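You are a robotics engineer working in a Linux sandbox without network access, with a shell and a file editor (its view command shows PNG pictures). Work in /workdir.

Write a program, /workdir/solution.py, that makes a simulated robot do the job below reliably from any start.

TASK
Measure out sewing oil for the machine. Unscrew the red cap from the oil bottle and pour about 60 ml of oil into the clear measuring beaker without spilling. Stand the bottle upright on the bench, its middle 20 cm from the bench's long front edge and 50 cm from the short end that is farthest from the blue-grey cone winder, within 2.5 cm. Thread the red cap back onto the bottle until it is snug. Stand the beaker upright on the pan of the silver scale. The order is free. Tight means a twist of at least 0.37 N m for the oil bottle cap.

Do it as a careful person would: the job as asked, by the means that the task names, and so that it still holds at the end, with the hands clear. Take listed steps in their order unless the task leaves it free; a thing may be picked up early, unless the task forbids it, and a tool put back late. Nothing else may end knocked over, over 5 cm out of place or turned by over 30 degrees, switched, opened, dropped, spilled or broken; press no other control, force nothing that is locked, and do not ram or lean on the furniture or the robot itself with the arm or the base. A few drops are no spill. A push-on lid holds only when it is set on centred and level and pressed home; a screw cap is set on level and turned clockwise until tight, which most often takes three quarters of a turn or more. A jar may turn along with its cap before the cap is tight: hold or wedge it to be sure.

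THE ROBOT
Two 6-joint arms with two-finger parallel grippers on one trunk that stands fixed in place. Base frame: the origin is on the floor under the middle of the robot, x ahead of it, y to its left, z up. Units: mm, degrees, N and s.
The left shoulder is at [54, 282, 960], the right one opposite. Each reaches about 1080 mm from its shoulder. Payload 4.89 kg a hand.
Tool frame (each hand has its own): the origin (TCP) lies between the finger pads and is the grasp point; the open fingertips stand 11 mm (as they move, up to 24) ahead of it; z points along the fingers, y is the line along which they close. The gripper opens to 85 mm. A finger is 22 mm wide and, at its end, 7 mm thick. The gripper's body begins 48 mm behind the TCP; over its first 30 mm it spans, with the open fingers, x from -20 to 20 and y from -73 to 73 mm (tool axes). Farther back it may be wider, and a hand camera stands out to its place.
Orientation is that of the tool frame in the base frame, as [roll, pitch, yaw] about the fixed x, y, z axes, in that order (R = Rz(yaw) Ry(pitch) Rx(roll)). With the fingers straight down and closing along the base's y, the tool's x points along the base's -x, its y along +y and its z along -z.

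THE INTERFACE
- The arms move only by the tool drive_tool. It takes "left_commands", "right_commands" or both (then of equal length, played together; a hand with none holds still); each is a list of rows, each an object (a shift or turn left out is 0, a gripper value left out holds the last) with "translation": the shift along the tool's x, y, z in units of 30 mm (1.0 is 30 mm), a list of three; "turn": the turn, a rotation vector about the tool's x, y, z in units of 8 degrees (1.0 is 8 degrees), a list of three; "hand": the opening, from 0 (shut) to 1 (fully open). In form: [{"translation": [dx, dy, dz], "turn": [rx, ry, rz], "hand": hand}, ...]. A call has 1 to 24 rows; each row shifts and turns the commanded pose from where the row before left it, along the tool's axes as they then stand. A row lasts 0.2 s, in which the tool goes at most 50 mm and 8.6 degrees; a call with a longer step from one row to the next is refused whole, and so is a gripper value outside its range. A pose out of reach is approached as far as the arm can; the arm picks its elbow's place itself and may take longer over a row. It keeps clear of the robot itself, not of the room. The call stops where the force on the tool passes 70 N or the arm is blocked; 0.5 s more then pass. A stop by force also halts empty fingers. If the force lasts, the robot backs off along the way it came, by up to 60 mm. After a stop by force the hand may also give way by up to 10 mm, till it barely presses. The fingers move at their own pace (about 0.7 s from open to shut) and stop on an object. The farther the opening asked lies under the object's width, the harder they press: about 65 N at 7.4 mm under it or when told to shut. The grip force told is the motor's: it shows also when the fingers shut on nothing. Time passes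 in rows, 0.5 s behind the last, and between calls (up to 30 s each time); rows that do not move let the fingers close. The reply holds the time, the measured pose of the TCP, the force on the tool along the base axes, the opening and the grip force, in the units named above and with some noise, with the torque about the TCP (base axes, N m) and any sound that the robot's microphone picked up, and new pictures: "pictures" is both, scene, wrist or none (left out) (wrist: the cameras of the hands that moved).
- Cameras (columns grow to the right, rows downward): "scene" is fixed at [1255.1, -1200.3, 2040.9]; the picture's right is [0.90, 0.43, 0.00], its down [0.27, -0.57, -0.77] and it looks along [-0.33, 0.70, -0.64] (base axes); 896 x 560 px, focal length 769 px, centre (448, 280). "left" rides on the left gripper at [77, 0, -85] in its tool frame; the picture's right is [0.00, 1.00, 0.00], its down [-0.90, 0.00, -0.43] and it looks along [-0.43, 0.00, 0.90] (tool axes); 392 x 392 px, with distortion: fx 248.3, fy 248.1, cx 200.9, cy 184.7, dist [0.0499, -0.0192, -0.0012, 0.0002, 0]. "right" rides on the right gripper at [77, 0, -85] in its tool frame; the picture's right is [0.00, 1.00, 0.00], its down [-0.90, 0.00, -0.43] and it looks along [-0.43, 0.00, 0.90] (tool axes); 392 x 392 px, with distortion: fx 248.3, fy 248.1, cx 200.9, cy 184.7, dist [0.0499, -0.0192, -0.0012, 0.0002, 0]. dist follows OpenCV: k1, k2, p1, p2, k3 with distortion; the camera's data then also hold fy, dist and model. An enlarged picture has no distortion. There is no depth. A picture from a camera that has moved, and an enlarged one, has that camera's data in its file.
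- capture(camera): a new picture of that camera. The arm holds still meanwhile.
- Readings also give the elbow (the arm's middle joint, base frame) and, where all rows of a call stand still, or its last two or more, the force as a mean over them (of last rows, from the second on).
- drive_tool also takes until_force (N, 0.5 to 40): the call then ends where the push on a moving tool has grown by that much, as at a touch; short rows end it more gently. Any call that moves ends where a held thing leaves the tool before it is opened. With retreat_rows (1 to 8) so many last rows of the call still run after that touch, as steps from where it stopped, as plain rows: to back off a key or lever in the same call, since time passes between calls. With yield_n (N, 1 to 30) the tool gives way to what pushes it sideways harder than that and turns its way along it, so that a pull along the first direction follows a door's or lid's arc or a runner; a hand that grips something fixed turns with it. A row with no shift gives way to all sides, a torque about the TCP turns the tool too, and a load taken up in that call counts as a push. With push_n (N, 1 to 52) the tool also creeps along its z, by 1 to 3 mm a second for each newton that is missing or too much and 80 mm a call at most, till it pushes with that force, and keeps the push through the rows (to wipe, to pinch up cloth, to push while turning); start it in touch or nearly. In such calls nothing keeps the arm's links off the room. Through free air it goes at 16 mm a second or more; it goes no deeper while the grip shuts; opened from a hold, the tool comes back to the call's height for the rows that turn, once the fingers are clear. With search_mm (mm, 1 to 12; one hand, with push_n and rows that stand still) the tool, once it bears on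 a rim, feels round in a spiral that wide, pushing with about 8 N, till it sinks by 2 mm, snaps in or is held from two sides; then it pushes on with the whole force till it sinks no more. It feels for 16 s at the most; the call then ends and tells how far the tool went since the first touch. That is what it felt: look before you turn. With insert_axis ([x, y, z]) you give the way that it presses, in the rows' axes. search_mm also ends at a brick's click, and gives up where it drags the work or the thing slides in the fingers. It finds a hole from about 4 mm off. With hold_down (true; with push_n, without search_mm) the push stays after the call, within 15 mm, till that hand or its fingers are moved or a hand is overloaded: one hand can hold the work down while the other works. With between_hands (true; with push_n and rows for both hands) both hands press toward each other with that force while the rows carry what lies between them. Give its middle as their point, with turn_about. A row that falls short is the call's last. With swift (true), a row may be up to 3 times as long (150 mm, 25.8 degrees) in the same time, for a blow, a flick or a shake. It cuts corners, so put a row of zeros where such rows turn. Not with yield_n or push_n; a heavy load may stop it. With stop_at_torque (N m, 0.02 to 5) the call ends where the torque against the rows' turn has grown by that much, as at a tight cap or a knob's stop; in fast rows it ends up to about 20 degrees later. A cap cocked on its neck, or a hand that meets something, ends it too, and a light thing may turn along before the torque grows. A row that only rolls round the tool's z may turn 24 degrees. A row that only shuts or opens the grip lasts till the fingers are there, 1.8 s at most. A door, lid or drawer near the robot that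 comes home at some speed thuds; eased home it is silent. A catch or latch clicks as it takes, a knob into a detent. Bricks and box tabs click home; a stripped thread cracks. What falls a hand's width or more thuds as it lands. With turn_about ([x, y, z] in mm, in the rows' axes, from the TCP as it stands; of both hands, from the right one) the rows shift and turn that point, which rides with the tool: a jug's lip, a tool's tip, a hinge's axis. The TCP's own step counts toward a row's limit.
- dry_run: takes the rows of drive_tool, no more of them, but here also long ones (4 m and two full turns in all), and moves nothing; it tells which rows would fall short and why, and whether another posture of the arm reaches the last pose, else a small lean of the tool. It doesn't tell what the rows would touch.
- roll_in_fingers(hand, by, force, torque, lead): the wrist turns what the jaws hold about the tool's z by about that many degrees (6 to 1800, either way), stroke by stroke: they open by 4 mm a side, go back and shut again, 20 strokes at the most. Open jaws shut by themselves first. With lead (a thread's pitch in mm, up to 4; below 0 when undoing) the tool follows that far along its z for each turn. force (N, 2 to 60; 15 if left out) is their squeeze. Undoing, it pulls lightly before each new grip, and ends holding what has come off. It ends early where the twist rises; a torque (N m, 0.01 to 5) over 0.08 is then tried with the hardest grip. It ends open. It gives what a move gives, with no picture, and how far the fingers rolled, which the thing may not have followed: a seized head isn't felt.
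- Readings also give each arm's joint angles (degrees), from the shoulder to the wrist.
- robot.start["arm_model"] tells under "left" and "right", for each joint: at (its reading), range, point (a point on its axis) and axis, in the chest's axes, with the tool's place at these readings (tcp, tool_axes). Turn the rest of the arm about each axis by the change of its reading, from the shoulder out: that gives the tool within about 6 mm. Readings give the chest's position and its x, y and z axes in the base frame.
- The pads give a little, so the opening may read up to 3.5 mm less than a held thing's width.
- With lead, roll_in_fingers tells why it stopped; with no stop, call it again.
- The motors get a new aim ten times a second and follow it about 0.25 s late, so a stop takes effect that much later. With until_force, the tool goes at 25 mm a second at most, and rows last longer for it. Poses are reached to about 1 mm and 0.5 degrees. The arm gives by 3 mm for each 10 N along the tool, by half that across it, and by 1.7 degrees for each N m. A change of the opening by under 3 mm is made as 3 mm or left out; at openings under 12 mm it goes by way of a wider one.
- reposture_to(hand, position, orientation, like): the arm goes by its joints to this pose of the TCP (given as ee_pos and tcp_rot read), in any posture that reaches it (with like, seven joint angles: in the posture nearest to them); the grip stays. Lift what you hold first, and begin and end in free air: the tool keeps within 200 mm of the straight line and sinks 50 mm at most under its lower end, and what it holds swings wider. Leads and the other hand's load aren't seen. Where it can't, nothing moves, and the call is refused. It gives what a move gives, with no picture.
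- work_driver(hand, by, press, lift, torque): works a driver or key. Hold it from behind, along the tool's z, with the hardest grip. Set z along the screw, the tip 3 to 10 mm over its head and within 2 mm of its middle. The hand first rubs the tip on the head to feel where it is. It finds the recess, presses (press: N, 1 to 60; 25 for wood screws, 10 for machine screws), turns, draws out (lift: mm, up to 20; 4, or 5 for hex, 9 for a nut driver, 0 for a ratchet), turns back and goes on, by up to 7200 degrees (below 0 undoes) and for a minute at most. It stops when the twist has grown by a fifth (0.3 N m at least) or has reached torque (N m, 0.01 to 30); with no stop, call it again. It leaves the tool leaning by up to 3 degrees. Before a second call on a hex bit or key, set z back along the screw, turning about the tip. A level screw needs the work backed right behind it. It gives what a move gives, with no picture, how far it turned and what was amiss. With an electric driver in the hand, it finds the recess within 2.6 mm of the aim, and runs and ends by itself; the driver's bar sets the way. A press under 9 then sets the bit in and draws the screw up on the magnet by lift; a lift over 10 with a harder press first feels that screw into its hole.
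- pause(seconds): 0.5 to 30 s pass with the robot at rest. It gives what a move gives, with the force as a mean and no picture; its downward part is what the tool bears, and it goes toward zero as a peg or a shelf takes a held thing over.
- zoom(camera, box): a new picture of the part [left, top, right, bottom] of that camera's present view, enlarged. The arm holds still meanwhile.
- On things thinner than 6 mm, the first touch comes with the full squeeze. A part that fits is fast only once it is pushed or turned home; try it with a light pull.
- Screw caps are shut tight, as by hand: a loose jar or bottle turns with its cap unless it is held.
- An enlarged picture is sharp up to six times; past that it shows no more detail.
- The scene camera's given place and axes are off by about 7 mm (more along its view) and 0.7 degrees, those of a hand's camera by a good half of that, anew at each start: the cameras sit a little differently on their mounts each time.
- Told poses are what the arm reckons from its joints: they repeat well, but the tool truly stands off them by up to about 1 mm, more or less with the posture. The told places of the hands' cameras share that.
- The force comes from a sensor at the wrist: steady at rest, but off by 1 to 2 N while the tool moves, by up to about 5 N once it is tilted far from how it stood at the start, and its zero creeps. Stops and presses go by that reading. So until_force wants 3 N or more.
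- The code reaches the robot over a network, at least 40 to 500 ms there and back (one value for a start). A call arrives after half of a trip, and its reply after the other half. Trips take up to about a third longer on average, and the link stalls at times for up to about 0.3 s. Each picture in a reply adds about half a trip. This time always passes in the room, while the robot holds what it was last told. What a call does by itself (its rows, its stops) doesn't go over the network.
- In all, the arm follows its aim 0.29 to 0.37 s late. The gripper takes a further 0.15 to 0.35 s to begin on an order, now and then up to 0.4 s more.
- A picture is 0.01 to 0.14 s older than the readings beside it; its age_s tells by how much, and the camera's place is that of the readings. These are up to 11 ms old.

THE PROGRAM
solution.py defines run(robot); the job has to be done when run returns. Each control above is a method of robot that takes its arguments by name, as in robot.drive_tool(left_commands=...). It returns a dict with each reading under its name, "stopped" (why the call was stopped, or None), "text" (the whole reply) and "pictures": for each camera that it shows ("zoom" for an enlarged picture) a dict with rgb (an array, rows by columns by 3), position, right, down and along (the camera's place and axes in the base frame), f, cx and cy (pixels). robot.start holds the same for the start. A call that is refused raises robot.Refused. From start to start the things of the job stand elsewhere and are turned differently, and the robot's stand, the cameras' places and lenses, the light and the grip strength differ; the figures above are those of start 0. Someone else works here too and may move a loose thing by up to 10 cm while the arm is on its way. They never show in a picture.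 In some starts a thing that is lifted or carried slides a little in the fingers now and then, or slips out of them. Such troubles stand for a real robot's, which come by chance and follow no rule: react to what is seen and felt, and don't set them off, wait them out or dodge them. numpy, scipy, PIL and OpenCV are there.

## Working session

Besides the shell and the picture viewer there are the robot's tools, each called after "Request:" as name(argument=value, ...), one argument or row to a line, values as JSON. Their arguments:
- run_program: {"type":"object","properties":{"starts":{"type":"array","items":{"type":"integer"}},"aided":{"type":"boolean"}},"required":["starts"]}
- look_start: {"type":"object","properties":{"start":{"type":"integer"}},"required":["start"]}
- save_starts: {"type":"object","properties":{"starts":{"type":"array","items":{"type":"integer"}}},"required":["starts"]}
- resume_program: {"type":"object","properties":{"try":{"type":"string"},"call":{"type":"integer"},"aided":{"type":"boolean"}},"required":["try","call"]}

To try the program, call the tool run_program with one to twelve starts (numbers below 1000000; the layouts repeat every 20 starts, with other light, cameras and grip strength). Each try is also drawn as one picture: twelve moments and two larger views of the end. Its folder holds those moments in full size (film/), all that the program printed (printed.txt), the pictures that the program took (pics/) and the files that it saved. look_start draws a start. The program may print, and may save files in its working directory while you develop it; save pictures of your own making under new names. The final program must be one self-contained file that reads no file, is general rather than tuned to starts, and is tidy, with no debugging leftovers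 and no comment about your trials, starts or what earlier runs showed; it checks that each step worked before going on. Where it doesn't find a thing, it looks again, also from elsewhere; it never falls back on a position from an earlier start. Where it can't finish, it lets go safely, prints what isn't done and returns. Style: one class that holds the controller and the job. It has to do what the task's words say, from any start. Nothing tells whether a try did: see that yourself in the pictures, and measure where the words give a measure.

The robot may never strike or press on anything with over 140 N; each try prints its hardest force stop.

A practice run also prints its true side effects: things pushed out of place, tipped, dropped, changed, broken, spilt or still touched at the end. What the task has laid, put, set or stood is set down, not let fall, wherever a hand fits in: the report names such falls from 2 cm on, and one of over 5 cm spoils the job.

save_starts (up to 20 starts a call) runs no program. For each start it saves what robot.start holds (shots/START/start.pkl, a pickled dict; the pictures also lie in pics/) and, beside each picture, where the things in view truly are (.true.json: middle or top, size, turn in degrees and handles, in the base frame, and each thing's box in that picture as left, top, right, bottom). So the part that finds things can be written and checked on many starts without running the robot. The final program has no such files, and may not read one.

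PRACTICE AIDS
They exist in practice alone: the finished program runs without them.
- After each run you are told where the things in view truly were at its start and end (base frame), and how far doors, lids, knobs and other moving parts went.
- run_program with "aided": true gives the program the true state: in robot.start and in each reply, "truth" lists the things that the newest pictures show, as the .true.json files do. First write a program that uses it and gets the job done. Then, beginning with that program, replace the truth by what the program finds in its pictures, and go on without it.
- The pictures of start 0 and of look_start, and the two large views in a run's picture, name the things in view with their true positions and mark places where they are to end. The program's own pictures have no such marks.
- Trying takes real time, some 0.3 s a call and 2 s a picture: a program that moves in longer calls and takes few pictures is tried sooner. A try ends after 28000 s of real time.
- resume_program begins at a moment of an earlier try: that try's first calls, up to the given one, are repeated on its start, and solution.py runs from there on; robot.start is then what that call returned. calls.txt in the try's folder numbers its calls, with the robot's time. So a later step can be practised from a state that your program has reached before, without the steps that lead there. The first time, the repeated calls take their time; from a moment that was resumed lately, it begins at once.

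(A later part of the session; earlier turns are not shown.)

```bash
cd /workdir; cat dev/job.py | sed -n 420,800p
```

```text
            if self.readings["stopped"]:
                if not guards:
                    raise RuntimeError(f"the {hand} arm was stopped: {self.readings['stopped']}")
                return True
        return False

    def follow(self, hand, way, speed=240, spin=40, opening=None, **guards):
        """Goes through the poses of way in straight lines, at speed (mm/s) and spin (degrees/s) at most."""
        position, axes = self.pose(hand)
        rows = []
        for target, target_axes in way:
            rotation = Rotation.from_matrix(axes.T @ target_axes).as_rotvec()
            seconds = max(np.linalg.norm(target - position) / speed, np.degrees(np.linalg.norm(rotation)) / spin)
            count = max(1, int(np.ceil(seconds / 0.2)))
            for i in range(count):
                row_axes = axes @ Rotation.from_rotvec(rotation * i / count).as_matrix()
                rows.append({"translation": ((target - position) @ row_axes / count / 30).tolist(),
                             "turn": (np.degrees(rotation) / count / 8).tolist()})
            position, axes = target, target_axes
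        if opening is not None:
            rows[0]["hand"] = opening / OPEN
        stopped = self.drive(hand, rows, **guards)
        if not guards and np.linalg.norm(self.pose(hand)[0] - position) > 12:
            raise RuntimeError(f"the {hand} hand fell short of its aim")
        return stopped

    def move(self, hand, position, axes=None, **options):
        return self.follow(hand, [(position, self.pose(hand)[1] if axes is None else axes)], **options)

    def shift(self, hand, offset, **options):
        return self.move(hand, self.pose(hand)[0] + offset, **options)

    def rise(self, hand, height):
        lacking = BENCH_HEIGHT + height - self.pose(hand)[0][2]
        if lacking > 5:
            self.shift(hand, lacking * UP, speed=150)

    def grip(self, hand, opening):
        self.drive(hand, [{"hand": opening / OPEN}])

    def pause(self, seconds):
        self.readings = self.robot.pause(seconds=seconds)

    def roll_left(self, angle, step=20, pitch=0, **guards):
        """Rolls the left wrist to a joint angle, along a thread of that pitch. Lower angles tighten."""
        sweep = self.readings["left_joint angles"][-1] - angle
        count = max(1, int(np.ceil(abs(sweep) / step)))
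        row = {"turn": [0, 0, sweep / count / 8], "translation": [0, 0, pitch * sweep / count / 360 / 30]}
        return self.drive("left", [row] * count, **guards)

    def go_high(self, posture, position, axes):
        """Takes the empty right hand through free air to a pose, changing the arm's posture if need be."""
        self.rise("right", 280)
        if posture == self.posture:
            self.move("right", position, axes, opening=OPEN)
            return
        angles = self.solve(position, axes, posture)
        if angles is None:
            raise RuntimeError("the right arm has no posture for its next pose")
        self.park_left()
        orientation = Rotation.from_matrix(axes).as_euler("xyz", degrees=True)
        for lift in (0, 50, 100):
            try:
                self.readings = self.robot.reposture_to(hand="right", position=(position + lift * UP).tolist(),
                                                        orientation=orientation.tolist(), like=angles.tolist())
                break
            except self.robot.Refused:
                continue
        else:
            raise RuntimeError("the right arm has no way into its next posture")
        self.posture = posture
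        if self.readings["stopped"]:
            raise RuntimeError(f"the right arm was stopped: {self.readings['stopped']}")

    def raise_left(self):
        """Lifts the left hand clear and unwinds its wrist."""
        self.rise("left", 270)
        if abs(self.readings["left_joint angles"][-1]) > 100:
            self.roll_left(0)

    def park_left(self):
        self.raise_left()
        place = self.spot(60, 760, 380)
        if apart(self.pose("left")[0], place) > 20:
            self.move("left", place, aim(0, 90))

    def back_off(self, distance=130):
        """Opens the right hand and draws it back along its fingers."""
        self.grip("right", OPEN)
        self.shift("right", -distance * self.pose("right")[1][:, 2], speed=120)

    def touch_down(self, hand, height, force):
        """Lowers what the hand holds until it rests, which is expected with the TCP at that height."""
        self.shift(hand, (height - 16 - self.pose(hand)[0][2]) * UP, speed=20, until_force=force)

    # ------------------------------------------------------------ the bench

    def spot(self, from_front, from_right, height=0):
        return self.corner[:3] + turn(UP, self.corner[3]) @ [from_front, from_right, height]

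    def on_scale(self, offset):
        return self.scale[:3] + turn(UP, self.scale[3]) @ offset

    def ground(self, places, margin=0):
        """The height of the bench or, within margin of it, of the scale under places."""
        local = np.abs((places - self.scale[:3]) @ turn(UP, self.scale[3]))[..., :2]
        return np.where((local < SCALE_SIZE[:2] / 2 + margin).all(-1), self.scale[2], BENCH_HEIGHT)

    def resting(self, places):
        return np.concatenate([places[..., :2], self.ground(places)[..., None]], -1)

    def work_area(self, step):
        """Places all over the free part of the bench."""
        places = grid(np.arange(25, 490, step), np.arange(25, 740, step), [0])
        return self.resting(places @ turn(UP, self.corner[3]).T + self.corner[:3])

    # ------------------------------------------------------------ looking

    def look(self, hand, at=None, half=None):
        """A picture from a hand's camera; with at, enlarged to half mm on each side of that point."""
        tcp, axes = self.pose(hand)
        placing = {"position": tcp + axes @ self.mounts[hand], "tool": (tcp, axes)}
        if at is None:
            return {**self.robot.capture(camera=hand)["pictures"][hand], **placing}
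        lens, turned = self.lenses[hand], axes @ self.start_axes[hand].T
        camera = {**lens, **placing, **{name: turned @ lens[name] for name in ("right", "down", "along")}}
        size = np.array(lens["rgb"].shape[1::-1])
        radius = np.clip(half * pixels_per_mm(camera, at), size.min() / 12, size.min() / 2)
        middle = np.clip(project(camera, at), radius, size - radius)
        box = np.clip(np.r_[middle - radius, middle + radius], 0, np.r_[size, size])
        return {**self.robot.zoom(camera=hand, box=box.tolist())["pictures"]["zoom"], **placing}

    def hover(self, from_front, from_right, height):
        """Holds both cameras over the bench, side by side."""
        places = [self.spot(from_front, from_right + offset, height) for offset in (0, 360)]
        if self.posture != "steep" or np.linalg.norm(self.pose("right")[0] - places[0]) > 10:
            self.go_high("steep", places[0], aim(0, 90))
        if np.linalg.norm(self.pose("left")[0] - places[1]) > 10:
            self.raise_left()
            self.move("left", places[1], aim(0, 90))

    def search(self, name, find):
        """Looks for a thing with either hand, from one station after the other."""
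        for station in STATIONS:
            self.hover(*station)
            for hand in HANDS:
                found = find(hand)
                if found is not None:
                    return found
        raise RuntimeError(f"the {name} is nowhere to be seen")

    def find_corner(self):
        """The bench's right front corner."""
        for position in ([520, -200, 1200], [470, -260, 1260], [580, -120, 1260]):
            self.move("right", np.array(position, float), aim(0, 90))
            picture = self.look("right")
            middle = np.r_[position[0], position[1] - 70, BENCH_HEIGHT, 0]
            corner, score = fit_corner(picture, around(middle, (180, 260, 0, 0), 8), 1)
            if score > 0.86:
                return corner
        raise RuntimeError("the bench's corner is nowhere to be seen")

    def calibrate(self):
        """Finds where each hand's camera sits, from its fingers as seen against the bench."""
        self.mounts = {hand: CAMERA_MOUNT for hand in HANDS}
        pictures = {hand: [] for hand in HANDS}
        for station in ((20, 250, 240), (50, 290, 240), (-10, 330, 240), (70, 230, 240)):
            self.hover(*station)
            for hand in HANDS:
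                pictures[hand].append(self.look(hand))
            fits = {hand: fit_mount(pictures[hand]) for hand in HANDS}
            if len(pictures["left"]) > 1 and min(score for _, score in fits.values()) > 0.35:
                self.mounts = {hand: CAMERA_MOUNT + shift for hand, (shift, _) in fits.items()}
                return
        raise RuntimeError("the cameras don't show the fingers clearly")

    def find_goal(self):
        """Where the bottle is to stand: measured from the end that is farther from the winder."""
        for from_right, heading in ((950, 65), (1050, 45), (850, 80)):
            self.move("left", self.spot(30, from_right, 400), aim(heading, 55))
            picture = self.look("left")
            ends = np.array([np.r_[self.spot(0, length), self.corner[3]] for length in range(from_right, 2000, 8)])
            left_corner, score = fit_corner(picture, ends, -1)
            bench = top_view(picture, self.spot(120, from_right + 150), 0, (30, 30), 4)
            winder = largest_blue_grey(picture, np.median(bench, (0, 1)) + 1)
            if winder is not None and score > 0.7:
                length = apart(left_corner[:3], self.corner[:3])
                self.corner[3] = bearing(left_corner - self.corner) - 90
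                from_right_end = apart(winder, self.corner[:3]) > apart(winder, left_corner[:3])
                return self.spot(FROM_FRONT, FROM_END if from_right_end else length - FROM_END)
        raise RuntimeError("the cone winder is nowhere to be seen")

    def find_scale(self, hand):
        trials = np.array([np.r_[self.spot(u, v, SCALE_SIZE[2]), self.corner[3] + yaw]
                           for u, v, yaw in grid(range(110, 560, 4), range(80, 640, 4), (-4, 0, 4))])
        scale, _ = fit_scale(self.look(hand), trials)
        scale, score = fit_scale(self.look(hand, scale[:3], 150), around(scale, (6, 6, 0, 2), 2))
        return scale if score > 0.68 else None

    def find_bottle(self, hand):
        place, score = fit_bottle(self.look(hand), self.work_area(4))
        if score > 0.12:
            picture = self.look(hand, place + CAP_MIDDLE * UP, 50)
            place, score = fit_bottle(picture, around(place, (12, 12, 0), 2))
            if score > 0.3:
                return place
        return None

    def find_beaker(self, hand):
        trials = self.work_area(3)
        trials = trials[apart(trials, self.bottle) > 55]
        scores = rate_all(beaker_scorer(self.look(hand), trials.mean(0)), trials)
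        for _ in range(3):
            likeliest = trials[scores.argmax()]
            if scores.max() < 0.4:
                break
            scores[apart(trials, likeliest) < 40] = 0
            place, score = fit_beaker(self.look(hand, likeliest + 42 * UP, 90), around(likeliest, (8, 8, 0), 2))
            if score > 0.55:
                return place
        return None

    def see_beaker(self, hand, expected):
        """The beaker as a hand sees it now, at the expected place or within a hand's width; or None."""
        picture = self.look(hand)
        place, score = fit_beaker(picture, around(expected, (12, 12, 0), 2))
        if score > 0.42:
            return place
        trials = self.resting(around(expected, (135, 135, 0), 3))
        place, score = fit_beaker(picture, trials[apart(trials, self.bottle) > 55])
        return place if score > 0.5 else None

    def see_bottle(self, expected):
        """The bottle as the right hand sees it now, at the expected place or within a hand's width; or None."""
        picture = self.look("right")
        for span, step in ((14, 2), (135, 3)):
            place, score = fit_bottle(picture, around(expected, (span, span, 0), step), (1, 1, 1))
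            if score > 0.3 and abs(place[2] - self.ground(place)) < 12:
                return self.resting(place)
        return None

    def feel_hold(self):
        """Measures how the upright bottle sits in the right hand, for it can slide in the fingers."""
        tcp, axes = self.pose("right")
        expected = tcp + axes @ self.hold
        picture = self.look("right", expected + 148 * UP, 38)
        self.bottle, score = fit_bottle(picture, around(expected, (12, 12, 14), 2), (1, 1, 1))
        if score < 0.3 or not self.holds("right", BOTTLE_GAP):
            self.bottle = expected
            raise RuntimeError("the bottle isn't in the hand as it should be")
        self.hold = (self.bottle - tcp) @ axes

    def cap_height(self):
        """How far the cap's rim stands over the held bottle's collar, or None if the cap isn't there."""
        bands = red_bands(self.look("right", self.bottle + 153 * UP, 32), self.bottle)
        return next((low - bands[0, 0] for low, high in bands if high - low > 9), None)

    def weigh(self):
        display = self.on_scale(DISPLAY)
        for _ in range(2):
            grams = read_display(self.look("left", display, 52), display, self.scale[3])
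            if grams is not None:
                return grams
        raise RuntimeError("the scale's display can't be read")

    # ------------------------------------------------------------ planning

    def bottle_posts(self, place):
        return [(*place[:2], BOTTLE_RADIUS, place[2] + CAP[3])]

    def beaker_posts(self):
        """The beaker and the scale as obstacles."""
        posts = [(*self.on_scale([x, y, 0])[:2], 55, self.scale[2] - 8) for x in (-60, 0, 60) for y in (-35, 35)]
        return posts + [(*self.beaker[:2], BEAKER[2], self.beaker[2] + BEAKER[3])]

    def plan_grasp(self, tcp, pitches, roll, posture, posts):
        """The tool axes that reach tcp with the most room along the way in, and that room."""
        plans = []
        for pitch, swing in itertools.product(pitches, range(-80, 81, 10)):
            axes = aim(self.heading_to(tcp) + swing, pitch, roll)
            angles = self.solve(tcp, axes, posture)
            if angles is not None:
                balls = np.vstack([hand_balls(tcp, axes), np.c_[self.right_arm(angles)[2][4:6], [60, 60]]])
                room = min(clearance(balls - np.r_[back * axes[:, 2], 0], posts) for back in range(0, 201, 40))
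                plans.append((min(room, 40) - 0.15 * abs(swing) + 0.2 * pitch, room, axes))
        if not plans:
            raise RuntimeError("the right arm can't reach there")
        _, room, axes = max(plans, key=lambda plan: plan[0])
        return axes, room

    def plan_carry(self, start, axes, end, load, posts):
        """A low way for the right hand and its load (balls about the TCP) round the posts, and its room."""
        sweep = (self.heading_to(end) - bearing(axes[:, 2]) + 180) % 360 - 180
        vias = [start + turn(UP, angle) @ [reach, 0, 0] for reach in (60, 120, 180) for angle in range(0, 360, 30)]
        vias = [via for via in vias if apart(self.work_area(20), via).min() < 15]
        plans = []
        for via, share in itertools.product([(start + end) / 2] + vias, (0.5, 0)):
            stops = [(start, 0), (via, share * sweep), (end, sweep)]
            poses = [(a + t * (b - a), turn(UP, p + t * (q - p)) @ axes)
                     for (a, p), (b, q) in zip(stops, stops[1:]) for t in np.linspace(0.1, 1, 10)]
            room = min(clearance(np.vstack([hand_balls(*pose), load + np.r_[pose[0], 0]]), posts) for pose in poses)
            plans.append((min(room, 30) - 0.03 * (apart(start, via) + apart(via, end)), room, [poses[9], poses[19]]))
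        for _, room, way in sorted(plans, key=lambda plan: -plan[0]):
            if self.solve(*way[0], "steep" if axes[2, 2] < -0.5 else "level") is not None:
                return way, room
        raise RuntimeError("the right arm has no way there")

    def plan_beaker(self, bottle):
        """The axes for taking the beaker, the way to the pan, and the least room beside a bottle at that place."""
        posts = self.bottle_posts(bottle)
        tcp = self.beaker + BEAKER_GRIP * UP
        axes, room = self.plan_grasp(tcp, (60, 50), 0, "steep", posts)
        end = self.on_scale(PAN) + (BEAKER_GRIP + 12) * UP
        load = np.array([(0, 0, -35, 33), (0, 0, 5, 36)])
        way, way_room = self.plan_carry(np.r_[tcp[:2], end[2]], axes, end, load, posts)
        return axes, way, min(room, way_room)

    def plan_bottle(self):
        """Where to stand the held bottle and the way there: the goal or, until the beaker has been
        moved, the nearest place that leaves room for taking the beaker."""
        tcp, axes = self.pose("right")
        spots = [self.goal]
        if not self.on_pan and self.can(self.place_beaker):
            spots += [self.spot(u, v) for u in (120, 200, 280) for v in (340, 420, 580, 660)]
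        load = np.array([(0, 0, z, BOTTLE_RADIUS + 2) for z in (-50, -15, 20)])
        for spot in sorted(spots, key=lambda place: apart(place, self.goal)):
            end = np.r_[spot[:2], tcp[2]]
            way, room = self.plan_carry(tcp, axes, end, load, self.beaker_posts()[-1:])
            if room > 6 and (len(spots) == 1 or self.plan_beaker(spot)[2] > 20):
                return spot, way
        raise RuntimeError("there is no room to stand the bottle")

    # ------------------------------------------------------------ the steps

    def survey(self):
        self.corner = self.find_corner()
        self.calibrate()
        self.corner = self.find_corner()
        goal = self.find_goal()
        self.scale = self.search("scale", self.find_scale)
        self.goal = goal

    def find_things(self):
        if self.bottle is None:
            self.bottle = self.search("bottle", self.find_bottle)
        if self.beaker is None:
            self.beaker = self.search("beaker", self.find_beaker)

    def close_in(self, place, grip, axes, standoffs, see):
        """Steps the open right hand up to a thing, looking again at each stand-off (back, up).
        Returns where the thing is, or None if it is gone, and whether the hand is round it."""
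        for back, up in standoffs:
            self.move("right", place + (grip + up) * UP - back * axes[:, 2], axes, speed=90 + back / 2)
            expected, place = place, see(place)
            if place is None or apart(place, expected) > 8 + back / 12:
                self.shift("right", min(back - 200, 0) * axes[:, 2], speed=120)
                return place, False
        if apart(place, expected) > 2.5:
            self.move("right", place + grip * UP, axes, speed=60)
        return place, True

    def place_beaker(self):
        """Stands the empty beaker on the scale's pan."""
        axes, way, room = self.plan_beaker(self.bottle)
        if room < 8:
            self.take_bottle()
            return
        self.park_left()
        self.go_high("steep", self.beaker + BEAKER_GRIP * UP - 260 * axes[:, 2], axes)
        self.beaker, there = self.close_in(self.beaker, BEAKER_GRIP, axes, [(190, 0), (120, 0), (60, 0), (0, 0)],
                                           lambda place: self.see_beaker("right", place))
        if not there:
            raise RuntimeError("the beaker isn't where it was")
        self.beaker = None
        self.grip("right", BEAKER_SQUEEZE)
        self.check_hold("right", BEAKER_GAP, "beaker")
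        self.shift("right", (way[-1][0][2] - self.pose("right")[0][2]) * UP, speed=70)
        self.check_hold("right", BEAKER_GAP, "beaker")
        self.follow("right", way, speed=150, spin=35)
        self.check_hold("right", BEAKER_GAP, "beaker")
        self.touch_down("right", self.scale[2] + BEAKER_GRIP, 3)
```

```bash
cd /workdir; cat dev/job.py | sed -n 800,1200p; cat dev/harness.py; cat dev/ed.py; cat dev/sumy.py; ls runs | tail -30
```

```text
        self.touch_down("right", self.scale[2] + BEAKER_GRIP, 3)
        self.back_off()
        self.beaker = self.see_beaker("right", self.on_scale(PAN))
        self.check_pan()

    def check_hold(self, hand, gap, name):
        if not self.holds(hand, gap):
            raise RuntimeError(f"the {name} isn't in the {hand} hand")

    def check_pan(self):
        self.on_pan = self.beaker is not None and apart(self.beaker, self.on_scale(PAN)) < 30
        if not self.on_pan:
            raise RuntimeError("the beaker isn't on the pan")

    def take_bottle(self):
        """Grips the bottle's body from the side."""
        tcp = self.bottle + BOTTLE_GRIP * UP
        axes, room = self.plan_grasp(tcp, (0,), 180, "level", self.beaker_posts())
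        if room < -5:
            raise RuntimeError("there is no room to take the bottle")
        self.park_left()
        self.go_high("level", tcp + 200 * UP - 200 * axes[:, 2], aim(bearing(axes[:, 2]), 10, 180))
        self.bottle, there = self.close_in(self.bottle, BOTTLE_GRIP, axes, [(190, 50), (120, 0), (60, 0), (0, 0)],
                                           self.see_bottle)
        if not there:
            raise RuntimeError("the bottle isn't where it was")
        self.grip("right", 0)
        self.check_hold("right", BOTTLE_GAP, "bottle")
        self.hold = np.array([-BOTTLE_GRIP, 0.0, 0.0])
        self.feel_hold()
        self.first_hold = self.hold
        self.capped = self.cap_height() is not None
        self.standing = self.on_pan and apart(self.bottle, self.goal) < 10

    def stand_bottle(self):
        """Stands the held bottle in its place and keeps hold of it, unless it has slid in the fingers."""
        self.standing = False
        self.feel_hold()
        if self.bottle[2] < self.ground(self.bottle, 60) + 10:
            self.shift("right", (self.ground(self.bottle, 60) + 14 - self.bottle[2]) * UP, speed=60)
        spot, way = self.plan_bottle()
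        self.follow("right", way, speed=130, spin=35)
        self.feel_hold()
        self.shift("right", np.r_[(spot - self.bottle)[:2], 0], speed=40)
        self.touch_down("right", BENCH_HEIGHT - self.hold[0], 4)
        self.feel_hold()
        if apart(self.bottle, spot) > 8 or self.bottle[2] > BENCH_HEIGHT + 6:
            raise RuntimeError("the bottle doesn't stand where it should")
        self.standing = True
        if np.linalg.norm(self.hold - self.first_hold) > 4:  # it may lean, and rights itself when let go
            self.release_bottle()

    def over_bottle(self, height):
        """Brings the left hand, pointing down, over the held bottle with its TCP at that height."""
        self.raise_left()
        self.move("left", self.resting(self.bottle) + 275 * UP, aim(-20, 90))
        self.move("left", self.resting(self.bottle) + height * UP, speed=120)

    def unscrew(self):
        """Takes the cap off the held bottle and keeps it in the left hand."""
        self.grip("left", CAP_CLEAR)
        self.over_bottle(CAP_GRIP + 35)
        # Seen from two opposite sides, the camera's own errors cancel.
        foot, sightings = self.resting(self.bottle), []
        for angle in (15, -165):
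            self.roll_left(angle)
            picture = self.look("left", foot + CAP_MIDDLE * UP, 40)
            place, score = fit_red(picture, [CAP, COLLAR], around(foot, (10, 10, 0), 2))
            if score < 0.25:
                raise RuntimeError("the cap can't be seen from above")
            sightings.append(place)
        for _ in range(3):
            self.move("left", np.mean(sightings, 0) + CAP_GRIP * UP, speed=60)
            self.grip("left", 0)
            self.check_hold("left", CAP_GAP, "cap")
            self.snug = False
            self.roll_left(-150, step=4)
            self.roll_left(-120, step=6, pitch=THREAD_PITCH)
            self.roll_left(165, step=15, pitch=THREAD_PITCH)
            unscrewed = self.pose("left")[0]
            if not self.shift("left", 20 * UP, speed=20, until_force=6):
                self.capped = False
                self.raise_left()
                self.check_hold("left", CAP_GAP, "cap")
                return
            self.move("left", unscrewed, speed=30)
            self.grip("left", CAP_CLEAR)
            self.roll_left(-165)
        raise RuntimeError("the cap doesn't come off")

    def watch_scale(self):
        """Holds the left camera where it sees both the display and the beaker, clear of the pour."""
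        eye = self.on_scale(PAN) + [-178, 260, 262] + self.failures["pour"] * np.array([-25, -10, 10])
        sight = (self.on_scale(PAN) + self.on_scale(DISPLAY)) / 2 + 20 * UP - eye
        axes = aim(bearing(sight), np.degrees(np.arctan2(-sight[2], np.hypot(*sight[:2]))) + 6)
        self.raise_left()
        self.move("left", eye - axes @ CAMERA_MOUNT, axes)

    def beaker_has_moved(self):
        """Whether the left camera sees the beaker elsewhere on the pan than it was."""
        place = self.see_beaker("left", self.beaker)
        if place is not None and apart(place, self.beaker) < 12:
            return False
        self.beaker = place
        self.check_pan()
        return True

    def pour_pose(self, tilt):
        """The right hand's pose that tilts the bottle with its lip on the pouring path."""
        beside, above = (np.interp(tilt, POUR_PATH[:, 0], POUR_PATH[:, column]) for column in (1, 2))
        upright = aim(POUR_HEADING, 0, 180)
        axes = upright @ turn(UP, -tilt)
        lip = self.beaker + beside * upright[:, 1] + (BEAKER[3] + above) * UP
        return lip - axes @ (self.hold + [NECK_TOP, -NECK_RADIUS, 0]), axes

    def pour(self):
        """Carries the open bottle to the beaker, pours by the scale's reading and carries it back."""
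        if self.cap_height() is not None:
            self.capped = True
            return
        self.watch_scale()
        self.beaker_has_moved()
        if self.empty is None:
            self.empty = self.weigh()
        tcp, axes = self.pose("right")
        way = [(tcp + 18 * UP, axes)]
        for offset, heading in (([-150, 30, 18], 18), ([-110, -95, 18], POUR_HEADING)):
            axes = aim(heading, 0, 180)
            way.append((self.beaker + offset - axes @ self.hold, axes))
        self.standing = False
        self.move("right", *way[0], speed=60)
        self.follow("right", way[1:] + [self.pour_pose(0)], speed=130, spin=35)
        try:
            self.feel_hold()
            if self.beaker_has_moved():
                raise RuntimeError("the beaker has moved on the pan")
            self.meter_oil()
        finally:
            if self.holds("right", BOTTLE_GAP):
                self.follow("right", way[::-1], speed=130, spin=35)

    def meter_oil(self):
        """Tilts the bottle over the beaker, ever more gently as the amount nears, and rights it again."""
        tilts = [tilt for tilt in POUR_PATH[:, 0] if tilt <= DRY_TILT]
        tilt = DRY_TILT
        try:
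            self.follow("right", [self.pour_pose(angle) for angle in tilts], speed=80, spin=20)
            while self.lacks_oil():
                self.move("right", *self.pour_pose(tilt), spin=12)
                before = self.readings["time_s"], self.oil
                while True:
                    self.check_hold("right", BOTTLE_GAP, "bottle")
                    self.move("right", *self.pour_pose(tilt), spin=12)
                    self.oil = self.weigh() - self.empty
                    flow = (self.oil - before[1]) / (self.readings["time_s"] - before[0])
                    before = self.readings["time_s"], self.oil
                    missing = OIL_GRAMS - self.oil
                    if missing < 0.9 * flow - 1:
                        break
                    if flow < np.clip(missing / 5, 0.6, 5):
                        tilt += 2 if self.oil < 1 else 1 if missing > 20 else 0.5
                    if tilt > POUR_PATH[-1, 0]:
                        raise RuntimeError("no more oil comes")
                self.move("right", *self.pour_pose(DRY_TILT), spin=25)
                self.pause(0.8)
                self.oil = self.weigh() - self.empty
                tilt -= 1
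        finally:
            if self.holds("right", BOTTLE_GAP):
                reached = np.degrees(np.arccos(np.clip(self.pose("right")[1][2, 0], -1, 1)))
                back = [self.pour_pose(angle) for angle in tilts[::-1] if angle < reached or angle == 0]
                self.follow("right", back, speed=80, spin=25)

    def seat_cap(self):
        """Sets the held cap over the neck until it rests on the thread. Returns the neck's place."""
        self.over_bottle(CAP_GRIP + 48)
        self.roll_left(150)
        for _ in range(4):
            tcp = self.pose("left")[0]
            picture = self.look("left", tcp - 38 * UP, 50)
            neck, neck_score = fit_red(picture, [COLLAR], around(self.resting(self.bottle), (8, 8, 0), 1))
            cap, cap_score = fit_red(picture, [CAP], around(tcp - (CAP_GRIP - 6) * UP, (8, 8, 14), 2), (1, 1, 1))
            if min(neck_score, cap_score) < 0.25:
                raise RuntimeError("the cap and the neck can't both be seen")
            self.shift("left", np.r_[(neck - cap)[:2], 0], speed=30)
            if apart(neck, cap) < 1:
                break
        home = tcp[2] - (cap[2] - neck[2])  # the TCP's height with the cap screwed home
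        self.shift("left", (home + 18 - self.pose("left")[0][2]) * UP, speed=60)
        self.shift("left", -22 * UP, speed=10, until_force=3)
        if 8 < self.pose("left")[0][2] - home < 16:  # it rests on the neck's rim
            self.drive("left", [{"translation": [0, 0, 0]}] * 3, push_n=8, search_mm=4)
        self.check_hold("left", CAP_GAP, "cap")
        if self.pose("left")[0][2] - home > 8:
            raise RuntimeError("the cap doesn't go over the neck")
        return self.pose("left")[0] + (cap - tcp) * [1, 1, 0]

    def recap(self):
        """Screws the held cap back on until it is snug."""
        axis = self.seat_cap()
        self.capped = True
        for _ in range(3):
            self.grip("left", CAP_CLEAR - 8)
            self.move("left", np.r_[axis[:2], BENCH_HEIGHT + CAP_GRIP + 2], speed=40)
            self.roll_left(160)
            at_rest = self.readings["left_torque"][2]
            self.grip("left", 0)
            self.check_hold("left", CAP_GAP, "cap")
            if self.roll_left(-130, step=14, push_n=6, stop_at_torque=0.15):
                break
        torque = 0
        while torque < SNUG_TORQUE and self.readings["left_joint angles"][-1] > -170:
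            self.drive("left", [{"turn": [0, 0, 2 / 8]}])
            torque = self.readings["left_torque"][2] - at_rest
        self.grip("left", CAP_CLEAR)
        self.raise_left()
        height = self.cap_height()
        self.snug = torque >= SNUG_TORQUE and height is not None and height < SNUG_HEIGHT
        if not self.snug:
            raise RuntimeError("the cap isn't snug")

    def release_bottle(self):
        """Lets go of the standing bottle and sees where it is."""
        self.back_off()
        self.bottle, self.standing = self.resting(self.bottle), True
        place = self.see_bottle(self.bottle)
        if place is None or apart(place, self.bottle) > 12:
            self.bottle = place
        self.rise("right", 280)

    def inspect(self):
        """Makes sure that the scale still bears the beaker with its oil."""
        self.watch_scale()
        grams = self.weigh()
        self.park_left()
        if abs(grams - self.empty - self.oil) > 10:
            self.beaker = None
            self.check_pan()
        self.inspected = True

    def lay_cap_down(self):
        self.raise_left()
        self.follow("left", [(self.spot(120, 680, height), aim(0, 90)) for height in (270, 50)])
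        self.touch_down("left", BENCH_HEIGHT + 27, 3)
        self.grip("left", CAP_CLEAR)
        self.raise_left()

    def clear_hands(self):
        """After a mishap: sets down what the right hand grips, and draws both hands back. A cap is kept."""
        if self.readings["left_finger_gap"] < CAP_CLEAR - 5 and not self.has_cap():
            self.grip("left", CAP_CLEAR)
        self.rise("left", 270)
        if self.readings["right_finger_gap"] < OPEN - 5:
            place, at_bottle = self.resting(self.pose("right")[0]), self.posture == "level"
            if self.holds("right", (10, OPEN)):
                self.touch_down("right", place[2] + (BOTTLE_GRIP if at_bottle else BEAKER_GRIP), 3)
            if at_bottle:
                self.bottle = place
                self.release_bottle()
            else:
                self.back_off()
        self.rise("right", 280)

    # ------------------------------------------------------------ the job

    def can(self, step):
        return self.failures[step.__name__] < self.TRIES

    def lacks_oil(self):
        return self.oil < OIL_GRAMS - 2.5

    def at_goal(self):
        return self.standing and self.bottle is not None and apart(self.bottle, self.goal) < 14

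    def has_cap(self):
        return not self.capped and self.holds("left", CAP_GAP)

    def first(self, *steps):
        """Of pairs (due, step), the first step that is due and hasn't failed too often, or None."""
        return next((step for due, step in steps if due and self.can(step)), None)

    def next_step(self):
        if self.goal is None:
            return self.first((True, self.survey))
        to_pour = self.on_pan and self.lacks_oil() and self.can(self.pour)
        to_rethread = not self.snug and self.can(self.recap)
        work = self.first((self.capped and (to_pour or to_rethread), self.unscrew),
                          (not self.capped and to_pour, self.pour),
                          (self.has_cap(), self.recap))
        if self.holds("right", BOTTLE_GAP):
            return (work or self.release_bottle) if self.standing else self.stand_bottle
        known = self.bottle is not None and self.beaker is not None
        return self.first((not known, self.find_things),
                          (known and not self.on_pan, self.place_beaker),
                          (known and (work or not self.at_goal()) and self.can(self.stand_bottle), self.take_bottle),
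                          (self.has_cap(), self.lay_cap_down),
                          (self.on_pan and self.oil and not self.inspected, self.inspect))

    def attempt(self, step):
        try:
            step()
            return True
        except (RuntimeError, self.robot.Refused) as trouble:
            print(f"{step.__name__}: {trouble}")
            self.failures[step.__name__] += 1
            return False

    def run(self):
        for _ in range(40):
            step = self.next_step()
            if step is None:
                break
            if not self.attempt(step):
                self.attempt(self.clear_hands)
        self.attempt(self.clear_hands)
        self.report()

    def report(self):
        tasks = {"stand the beaker on the scale": self.on_pan,
                 "pour 60 ml of oil": abs(self.oil - OIL_GRAMS) < 5,
                 "stand the bottle in its place": self.goal is not None and self.at_goal(),
                 "screw the cap on snug": self.snug}
        undone = [task for task, done in tasks.items() if not done]
        print(f"Poured {self.oil} g of oil.", "Not done: " + "; ".join(undone) + "." if undone else "All is done.")


def run(robot):
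    OilJob(robot).run()
"""dev only: wraps job.py with logging; the job itself never sees the truth"""
import sys,pickle,time,traceback,copy,numpy as np
import job as J
np.set_printoptions(precision=1,suppress=True,linewidth=200)
BOT,BEA,CAP='sewing oil bottle','measuring beaker','oil bottle cap'
class Spy:
    def __init__(s,robot):
        s.r=robot; s.start=robot.start; s.Refused=robot.Refused; s.truth={}; s.n=0; s.t=0; s.gap={}; s.cmd={}; s.step=None; s.inject=None; s.note(robot.start)
        import os
        if os.path.exists('/workdir/dev/inject.txt'):
            for n,v in eval(open('/workdir/dev/inject.txt').read()).items():
                st=pickle.load(open(f'/workdir/shots/{n}/start.pkl','rb'))
                if np.linalg.norm(np.subtract(st['right_ee_pos'],robot.start['right_ee_pos']))<2: s.inject=v
    def note(s,r):
        for t in r.get('truth',[]): s.truth[t['name']]=t
        s.t=r.get('time_s',s.t)
        for h in('left','right'):
            if h+'_finger_gap' in r: s.gap[h]=r[h+'_finger_gap']
        return r
    def __getattr__(s,name):
        f=getattr(s.r,name)
        def call(**k):
            s.n+=1
            if name=='drive_tool' and s.inject:
                step,hand,gap,minrows=s.inject; rows=k.get(hand+'_commands')
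                if rows and s.step==step and gap[0]<s.gap[hand]<gap[1] and len(rows)>=minrows and len(k)==1 and np.linalg.norm(np.sum([r.get('translation',[0,0,0]) for r in rows],0))>1.5:
                    s.inject=None; log('INJECT',step,hand)
                    f(**{hand+'_commands':rows[:len(rows)//2]+[{'hand':min(1,(gap[1]+6)/85)}]}); f(**{hand+'_commands':[{'hand':min(1,(gap[1]+6)/85)}]*2})
                    r=dict(s.note(f(**{hand+'_commands':[{'hand':s.cmd[hand]}]})))
                    r['stopped']='injected slip'; return r
            for h in('left','right'):
                for row in k.get(h+'_commands',[]):
                    if 'hand' in row: s.cmd[h]=row['hand']
            r=s.note(f(**k))
            if r.get('stopped') and 'asked' not in r['stopped']: log('STOPPED',name,r['stopped'][:200])
            for l in r['text'].split('\n'):
                if any(w in l for w in('sound','heard','microphone','short','reach')): log('TEXT',l[:200])
            return r
        return call
    def at(s,n):
        t=s.truth.get(n)
        return None if t is None else np.array(t.get('centre',t.get('top')),float)
def log(*a):
    print(f'[{SPY.n:3d} {SPY.t:5.1f}]',*a,file=LOG)
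def run(robot,cls=None):
    global SPY,LOG
    LOG=open('log.txt','w',buffering=1); SPY=Spy(robot); PICS=[]
    J.print=lambda *a:(print(*a),log('PRINT',*a))
    def err(name,place,dz):
        t=SPY.at(name)
        return '' if t is None else f' err[{name[-6:]}] {place[:3]+[0,0,dz]-t}'
    def wrap(name,describe):
        f=getattr(J,name)
        def g(*a,**k):
            t=time.process_time(); out=f(*a,**k); log('   ',name,f'p{len(PICS)-1}',describe(a,out),f'({time.process_time()-t:.1f}s)'); return out
        setattr(J,name,g)
    def red(a,o):
        names='+'.join('cap' if x==J.CAP else 'collar' for x in a[1])
        return f'{names} {o[0]} {o[1]:.2f}'+(err(CAP,o[0],152.6) if names=='cap' else err(BOT,o[0],79))
    wrap('fit_red',red)
    wrap('fit_beaker',lambda a,o:f'{o[0]} {o[1]:.2f}'+err(BEA,o[0],42.5))
    for n in('fit_scale','fit_corner','fit_mount'): wrap(n,lambda a,o:f'{o[0]} {o[1]:.2f}')
    wrap('read_display',lambda a,o:f'{o} tilt {np.degrees(np.arccos(job.pose("right")[1][2,0])):.1f}')
    wrap('largest_blue_grey',lambda a,o:f'{o}')
    class Job(cls or J.OilJob):
        def look(s,hand,at=None,half=None):
            p=super().look(hand,at,half); q=dict(p); q.update(cam=hand,truth=copy.deepcopy(SPY.truth),call=SPY.n); PICS.append(q); return p
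        def attempt(s,step):
            log('STEP',step.__name__); SPY.step=step.__name__; return super().attempt(step)
        def grip(s,hand,opening):
            super().grip(hand,opening); log('   grip',hand,opening,s.readings[hand+'_finger_gap'],s.readings[hand+'_gripper_force'])
        def follow(s,hand,way,**k):
            st=super().follow(hand,way,**k)
            if 'until_force' in k: log('   guarded',hand,st,s.pose(hand)[0],s.readings[hand+'_force'])
            return st
        def roll_left(s,angle,**k):
            st=super().roll_left(angle,**k); log('   roll',angle,k,st,s.readings['left_joint angles'][-1],s.pose('left')[0],s.readings['left_torque'][2]); return st
        def cap_height(s):
            h=super().cap_height(); log('   cap_height',h,'torque',s.readings['left_torque']); return h
        def feel_hold(s):
            super().feel_hold(); log('   hold',s.hold)
    job=Job(SPY)
    try: job.run()
    except Exception: log(traceback.format_exc()); raise
    finally:
        log('END goal',job.goal,'failures',dict(job.failures))
        pickle.dump(PICS,open('PICS.pkl','wb'))
s=open('/workdir/dev/job.py').read()
def rep(a,b,n=1):
    global s
    assert s.count(a)==n,(s.count(a),a)
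    s=s.replace(a,b)
    open('/workdir/dev/job.py','w').write(s)
import sys,glob,re
for d in sorted(glob.glob(f'/workdir/runs/{sys.argv[1]}_start*'),key=lambda x:int(x.split('start')[1])):
    L=open(d+'/log.txt').read().split('\n'); o=[]
    def sc(name,pat=''):
        v=[float(m.group(1)) for l in L if name in l and pat in l for m in [re.search(r'\] (-?\d\.\d\d) ',l.split(name)[1])] if m]
        return f'{min(v):.2f}' if v else '-'
    print(d.split('/')[-1],'mount',sc('fit_mount'),'corner',sc('fit_corner'),'scale',sc('fit_scale'),'red',sc('fit_red'),'beaker',sc('fit_beaker'),'capH',[l.split('cap_height')[1].split()[0][:4] for l in L if 'cap_height' in l],'steps',''.join(l.split('STEP ')[1][0]+l.split('STEP ')[1][2]+' ' for l in L if 'STEP' in l))
    for l in L:
        if any(w in l for w in('PRINT','STOPPED','TEXT','Error')) and 'All is done' not in l: print('     ',l[:170])
013_start12
013_start13
013_start3
013_start5
013_start8
013_start9
014_start0
014_start3
015_start0
015_start1
015_start2
015_start3
015_start4
015_start9
016_start1
016_start11
016_start12
016_start13
016_start14
016_start15
016_start19
016_start5
016_start6
016_start7
017_start10
017_start16
017_start17
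017_start18
017_start8
018_start17
```

```bash
cd /workdir; grep -n -A40 "STEP unscrew" runs/017_start17/log.txt | cut -c1-190 | head -90; cat solution.py; cat runs/018_start17/printed.txt | head -40
```

```text
41:[ 61  75.2] STEP unscrew
42-[ 62  77.4]    grip left 50 50.4 0.0
43-[ 65  84.3]    roll 15 {} False 15.1 [ 690.5  198.9 1006. ] 0.0
44-[ 66  84.3]     fit_red p26 cap+collar [690.9 201.2 800. ] 0.50 err[bottle] [0.9 0.2 0. ] (0.0s)
45-[ 67  87.5]    roll -165 {} False -164.8 [ 691.2  199.  1006.2] 0.0
46-[ 68  87.5]     fit_red p27 cap+collar [689.9 201.8 800. ] 0.63 err[bottle] [-0.1  0.8  0. ] (0.0s)
47-[ 70  91.2]    grip left 0 29.3 62.4
48-[ 71  92.9]    roll -150 {'step': 4} False -151.0 [690.4 201.6 971.7] -0.5
49-[ 72  95.0]    roll -120 {'step': 6, 'pitch': 3} False -119.2 [690.8 201.7 971.8] -0.04
50-[ 73  99.8]    roll 165 {'step': 15, 'pitch': 3} False 165.1 [690.2 201.8 973.2] -0.01
51-[ 74 101.6]    guarded left False [690.5 201.5 992.6] [0.2, -0.3, -0.2]
52-[ 75 101.6] INJECT unscrew left
53-[ 75 106.2] PRINT unscrew: the left arm was stopped: injected slip
54-[ 75 106.2] STEP clear_hands
55-[ 76 108.1]    grip left 50 50.8 0.0
56-[ 77 109.4] STEP pour
57-[ 78 109.4]    cap_height 8.0 torque [0.02, -0.04, -0.02]
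58:[ 78 109.4] STEP unscrew
59-[ 79 110.7]    grip left 50 50.8 0.1
60-[ 80 113.4]    roll 0 {} False -0.2 [ 690.4  201.5 1070.9] -0.01
61-[ 83 117.5]    roll 15 {} False 15.0 [ 689.9  200.2 1005.8] 0.01
62-[ 84 117.5]     fit_red p29 cap+collar [693.4 201.2 800. ] 0.38 err[bottle] [3.4 0.2 0. ] (0.0s)
63-[ 85 120.5]    roll -165 {} False -164.7 [ 689.9  200.1 1005.9] -0.01
64-[ 86 120.5]     fit_red p30 cap+collar [692.  202.3 800. ] 0.53 err[bottle] [2.  1.3 0. ] (0.0s)
65-[ 88 124.2]    grip left 0 29.3 62.9
66-[ 89 125.8]    roll -150 {'step': 4} False -151.7 [692.4 201.3 971.1] -0.86
67-[ 90 127.9]    roll -120 {'step': 6, 'pitch': 3} False -121.1 [693.3 203.2 971.4] -1.52
68-[ 91 132.8]    roll 165 {'step': 15, 'pitch': 3} False 165.4 [693.1 201.  972.9] -1.3
69-[ 92 134.2]    guarded left True [692.3 201.6 975.1] [0.1, -0.7, -0.8]
70-[ 94 136.9]    grip left 50 50.4 0.2
71-[ 95 141.2]    roll -165 {} False -165.1 [693.9 201.  972.8] 0.0
72-[ 97 144.7]    grip left 0 29.5 62.7
73-[ 98 146.3]    roll -150 {'step': 4} False -152.5 [692.  202.  971.6] -1.27
74-[ 99 148.4]    roll -120 {'step': 6, 'pitch': 3} False -120.7 [691.6 202.3 970.7] -1.65
75-[100 152.7] STOPPED drive_tool stopped in row 15 (left hand): the held thing left the tool; the commanded pose is now the measured one
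76-[100 152.7] PRINT unscrew: the left arm was stopped: stopped in row 15 (left hand): the held thing left the tool; the commanded pose is now the measured one
77-[100 152.7] STEP clear_hands
78-[101 154.6]    grip left 50 50.0 0.6
79:[102 156.3] STEP unscrew
80-[103 157.4]    grip left 50 50.0 0.0
81-[106 163.8]    roll 15 {} False 15.0 [ 689.9  200.2 1006.5] 0.01
82-[107 163.8]     fit_red p31 cap+collar [676.7 183.3 800. ] 0.36 err[bottle] [-11.3 -15.7  -3. ] (0.0s)
83-[108 166.9]    roll -165 {} False -165.1 [ 689.8  200.  1006.6] 0.0
84-[109 166.9]     fit_red p32 cap+collar [677.6 187.9 800. ] 0.40 err[bottle] [-10.4 -11.1  -3. ] (0.0s)
85-[111 170.6]    grip left 0 31.2 63.3
86-[112 172.2]    roll -150 {'step': 4} False -150.2 [677.9 185.6 971.9] -0.01
87-[113 174.3]    roll -120 {'step': 6, 'pitch': 3} False -119.8 [677.4 186.1 972.2] -0.01
88-[114 179.0]    roll 165 {'step': 15, 'pitch': 3} False 164.6 [677.7 185.5 974.1] -0.23
89-[115 180.5]    guarded left True [677.7 185.4 976.4] [-0.2, -0.1, 1.2]
90-[117 183.1]    grip left 50 50.4 0.0
91-[118 187.3]    roll -165 {} False -165.0 [678.  185.3 973.5] 0.0
92-[120 191.0]    grip left 0 31.2 63.2
93-[121 192.7]    roll -150 {'step': 4} False -151.7 [675.7 186.  971.7] -1.13
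94-[122 194.8]    roll -120 {'step': 6, 'pitch': 3} False -121.0 [675.4 184.8 972. ] -1.41
95-[123 198.1] STOPPED drive_tool stopped in row 10 (left hand): the held thing left the tool; the commanded pose is now the measured one
96-[123 198.1] PRINT unscrew: the left arm was stopped: stopped in row 10 (left hand): the held thing left the tool; the commanded pose is now the measured one
97-[123 198.1] STEP clear_hands
98-[124 200.2]    grip left 50 50.0 0.1
99:[125 201.9] STEP unscrew
100-[126 203.0]    grip left 50 50.0 0.1
101-[129 207.6]    roll 15 {} False 15.1 [ 690.4  200.  1005.8] 0.0
102-[130 207.6]     fit_red p33 cap+collar [697.6 181.5 800. ] 0.32 err[bottle] [  2.6 -10.5  -2. ] (0.0s)
103-[131 210.8]    roll -165 {} False -165.4 [ 690.5  200.  1005.5] 0.01
104-[132 210.8]     fit_red p34 cap+collar [694.5 184.9 800. ] 0.42 err[bottle] [-0.5 -7.1 -2. ] (0.0s)
105-[134 215.1]    grip left 0 30.8 62.9
106-[135 216.8]    roll -150 {'step': 4} False -152.0 [695.4 183.6 971.7] -1.32
107-[136 218.9]    roll -120 {'step': 6, 'pitch': 3} False -120.0 [694.7 183.7 971.4] -1.47
108-[137 223.6]    roll 165 {'step': 15, 'pitch': 3} False 167.2 [701.5 180.3 973.8] -0.02
109-[138 225.3]    guarded left True [701.4 181.2 983.7] [0.3, -0.6, 1.4]
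110-[140 228.5]    grip left 50 50.0 0.1
111-[141 233.6]    roll -165 {} False -164.6 [697.5 180.1 973.1] 0.34
112-[143 236.5]    grip left 0 0.0 32.1
113-[143 236.5] PRINT unscrew: the cap isn't in the left hand
114-[143 236.5] STEP clear_hands
115-[144 238.4]    grip left 50 50.8 0.1
116-[145 240.0] STEP release_bottle
117-[146 241.7]    grip right 85 85.3 0.0
118-[148 243.8]     fit_red p35 cap+collar [705.6 213.5 804.4] 0.00 err[bottle] [43.6 43.5  4.4] (0.0s)
119-[148 243.8]     fit_red p35 cap+collar [660.8 167.2 801. ] 0.32 err[bottle] [-1.2 -2.8  1. ] (0.2s)
120-[149 246.6] STEP take_bottle
121-[150 249.3]    roll 0 {} False 0.5 [ 699.   183.4 1069.5] 0.0
122-[154 254.9]     fit_red p36 cap+collar [654.6 160.9 803.1] 0.24 err[bottle] [-7.4 -9.1  3.1] (0.1s)
123-[154 254.9]     fit_red p36 cap+collar [654.6 160.9 803.1] 0.24 err[bottle] [-7.4 -9.1  3.1] (0.2s)
124-[155 256.6] PRINT take_bottle: the bottle isn't where it was
125-[155 256.6] STEP clear_hands
126-[156 258.4] STEP find_things
127-[159 264.5]     fit_red p37 cap+collar [ 765.4 -199.9  800. ] 0.01 err[bottle] [ 103.4 -369.9    0. ] (0.5s)
128-[160 264.5]     fit_red p38 cap+collar [562.8 254.3 800. ] 0.34 err[bottle] [-99.2  84.3   0. ] (0.5s)
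129-[161 264.5]     fit_red p39 cap+collar [563.4 257.7 800. ] 0.36 err[bottle] [-98.6  87.7   0. ] (0.1s)
130-[161 264.5] STEP take_bottle
import sys; sys.path.insert(0,'/workdir/dev')
from base import *
def run(robot):
    b=resumed(robot,17)
    def sh(t): print(t,b.now['left_ee_pos'],b.now['left_force'],b.now['left_torque'],b.now['left_finger_gap'],b.now['left_joint angles'][6],b.now['stopped'])
    def roll(d,**k): return b.drive('left',[dict(turn=[0,0,np.sign(d)*5/8])]*int(abs(d)/5),**k)
    sh('start'); b.grip('left',50); b.move('left',[690.5,201,974],speed=60); b.grip('left',0); sh('grip')
    r=b.move('left',[690.5,201,994],speed=20,until_force=6); sh('lift')
    if not r['stopped']: return
    r=b.move('left',[690.5,201,994],speed=20,until_force=6); sh('lift')
    if not r['stopped']: return
    b.move('left',[690.5,201,974],speed=20)
    for d in(40,-40,-20,-20):
        roll(d,stop_at_torque=0.3); sh(f'roll {d}')
    r=b.move('left',[690.5,201,994],speed=20,until_force=6); sh('lift')
start [690.5, 201.6, 1070.8] [-0.1, -0.6, -0.6] [0.09, -0.01, -0.01] 50.8 -0.2 None
grip [690.5, 201.0, 974.1] [0.5, 1.9, 0.8] [0.15, 0.02, 0.02] 29.5 0.1 None
lift [690.4, 201.2, 975.2] [-0.3, 0.0, 1.1] [0.18, 0.06, -0.01] 29.5 0.1 stopped in row 3 (left hand): the force on the tool changed by as much as was asked; the commanded pose now lies on the row's line, as far along as the tool got
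lift [690.5, 200.8, 987.9] [0.1, -0.5, 1.0] [0.12, 0.02, 0.0] 29.3 0.0 stopped in row 5 (left hand): the force on the tool changed by as much as was asked; the commanded pose now lies on the row's line, as far along as the tool got
roll 40 [690.4, 200.5, 983.5] [-2.1, 0.6, 22.2] [0.08, 0.29, 0.05] 29.3 -39.8 None
roll -40 [691.0, 200.5, 984.0] [-3.1, 0.8, 22.3] [0.06, 0.08, -0.04] 29.3 -0.1 None
roll -20 [690.9, 200.5, 984.0] [-1.2, 0.2, 20.9] [0.13, 0.04, -0.04] 29.3 20.0 None
roll -20 [691.6, 200.6, 984.0] [-2.1, 0.0, 21.6] [0.16, -0.07, -0.05] 29.3 39.9 None
lift [690.4, 200.4, 987.3] [0.7, -0.5, 7.5] [0.06, 0.03, -0.02] 29.3 40.0 None
```

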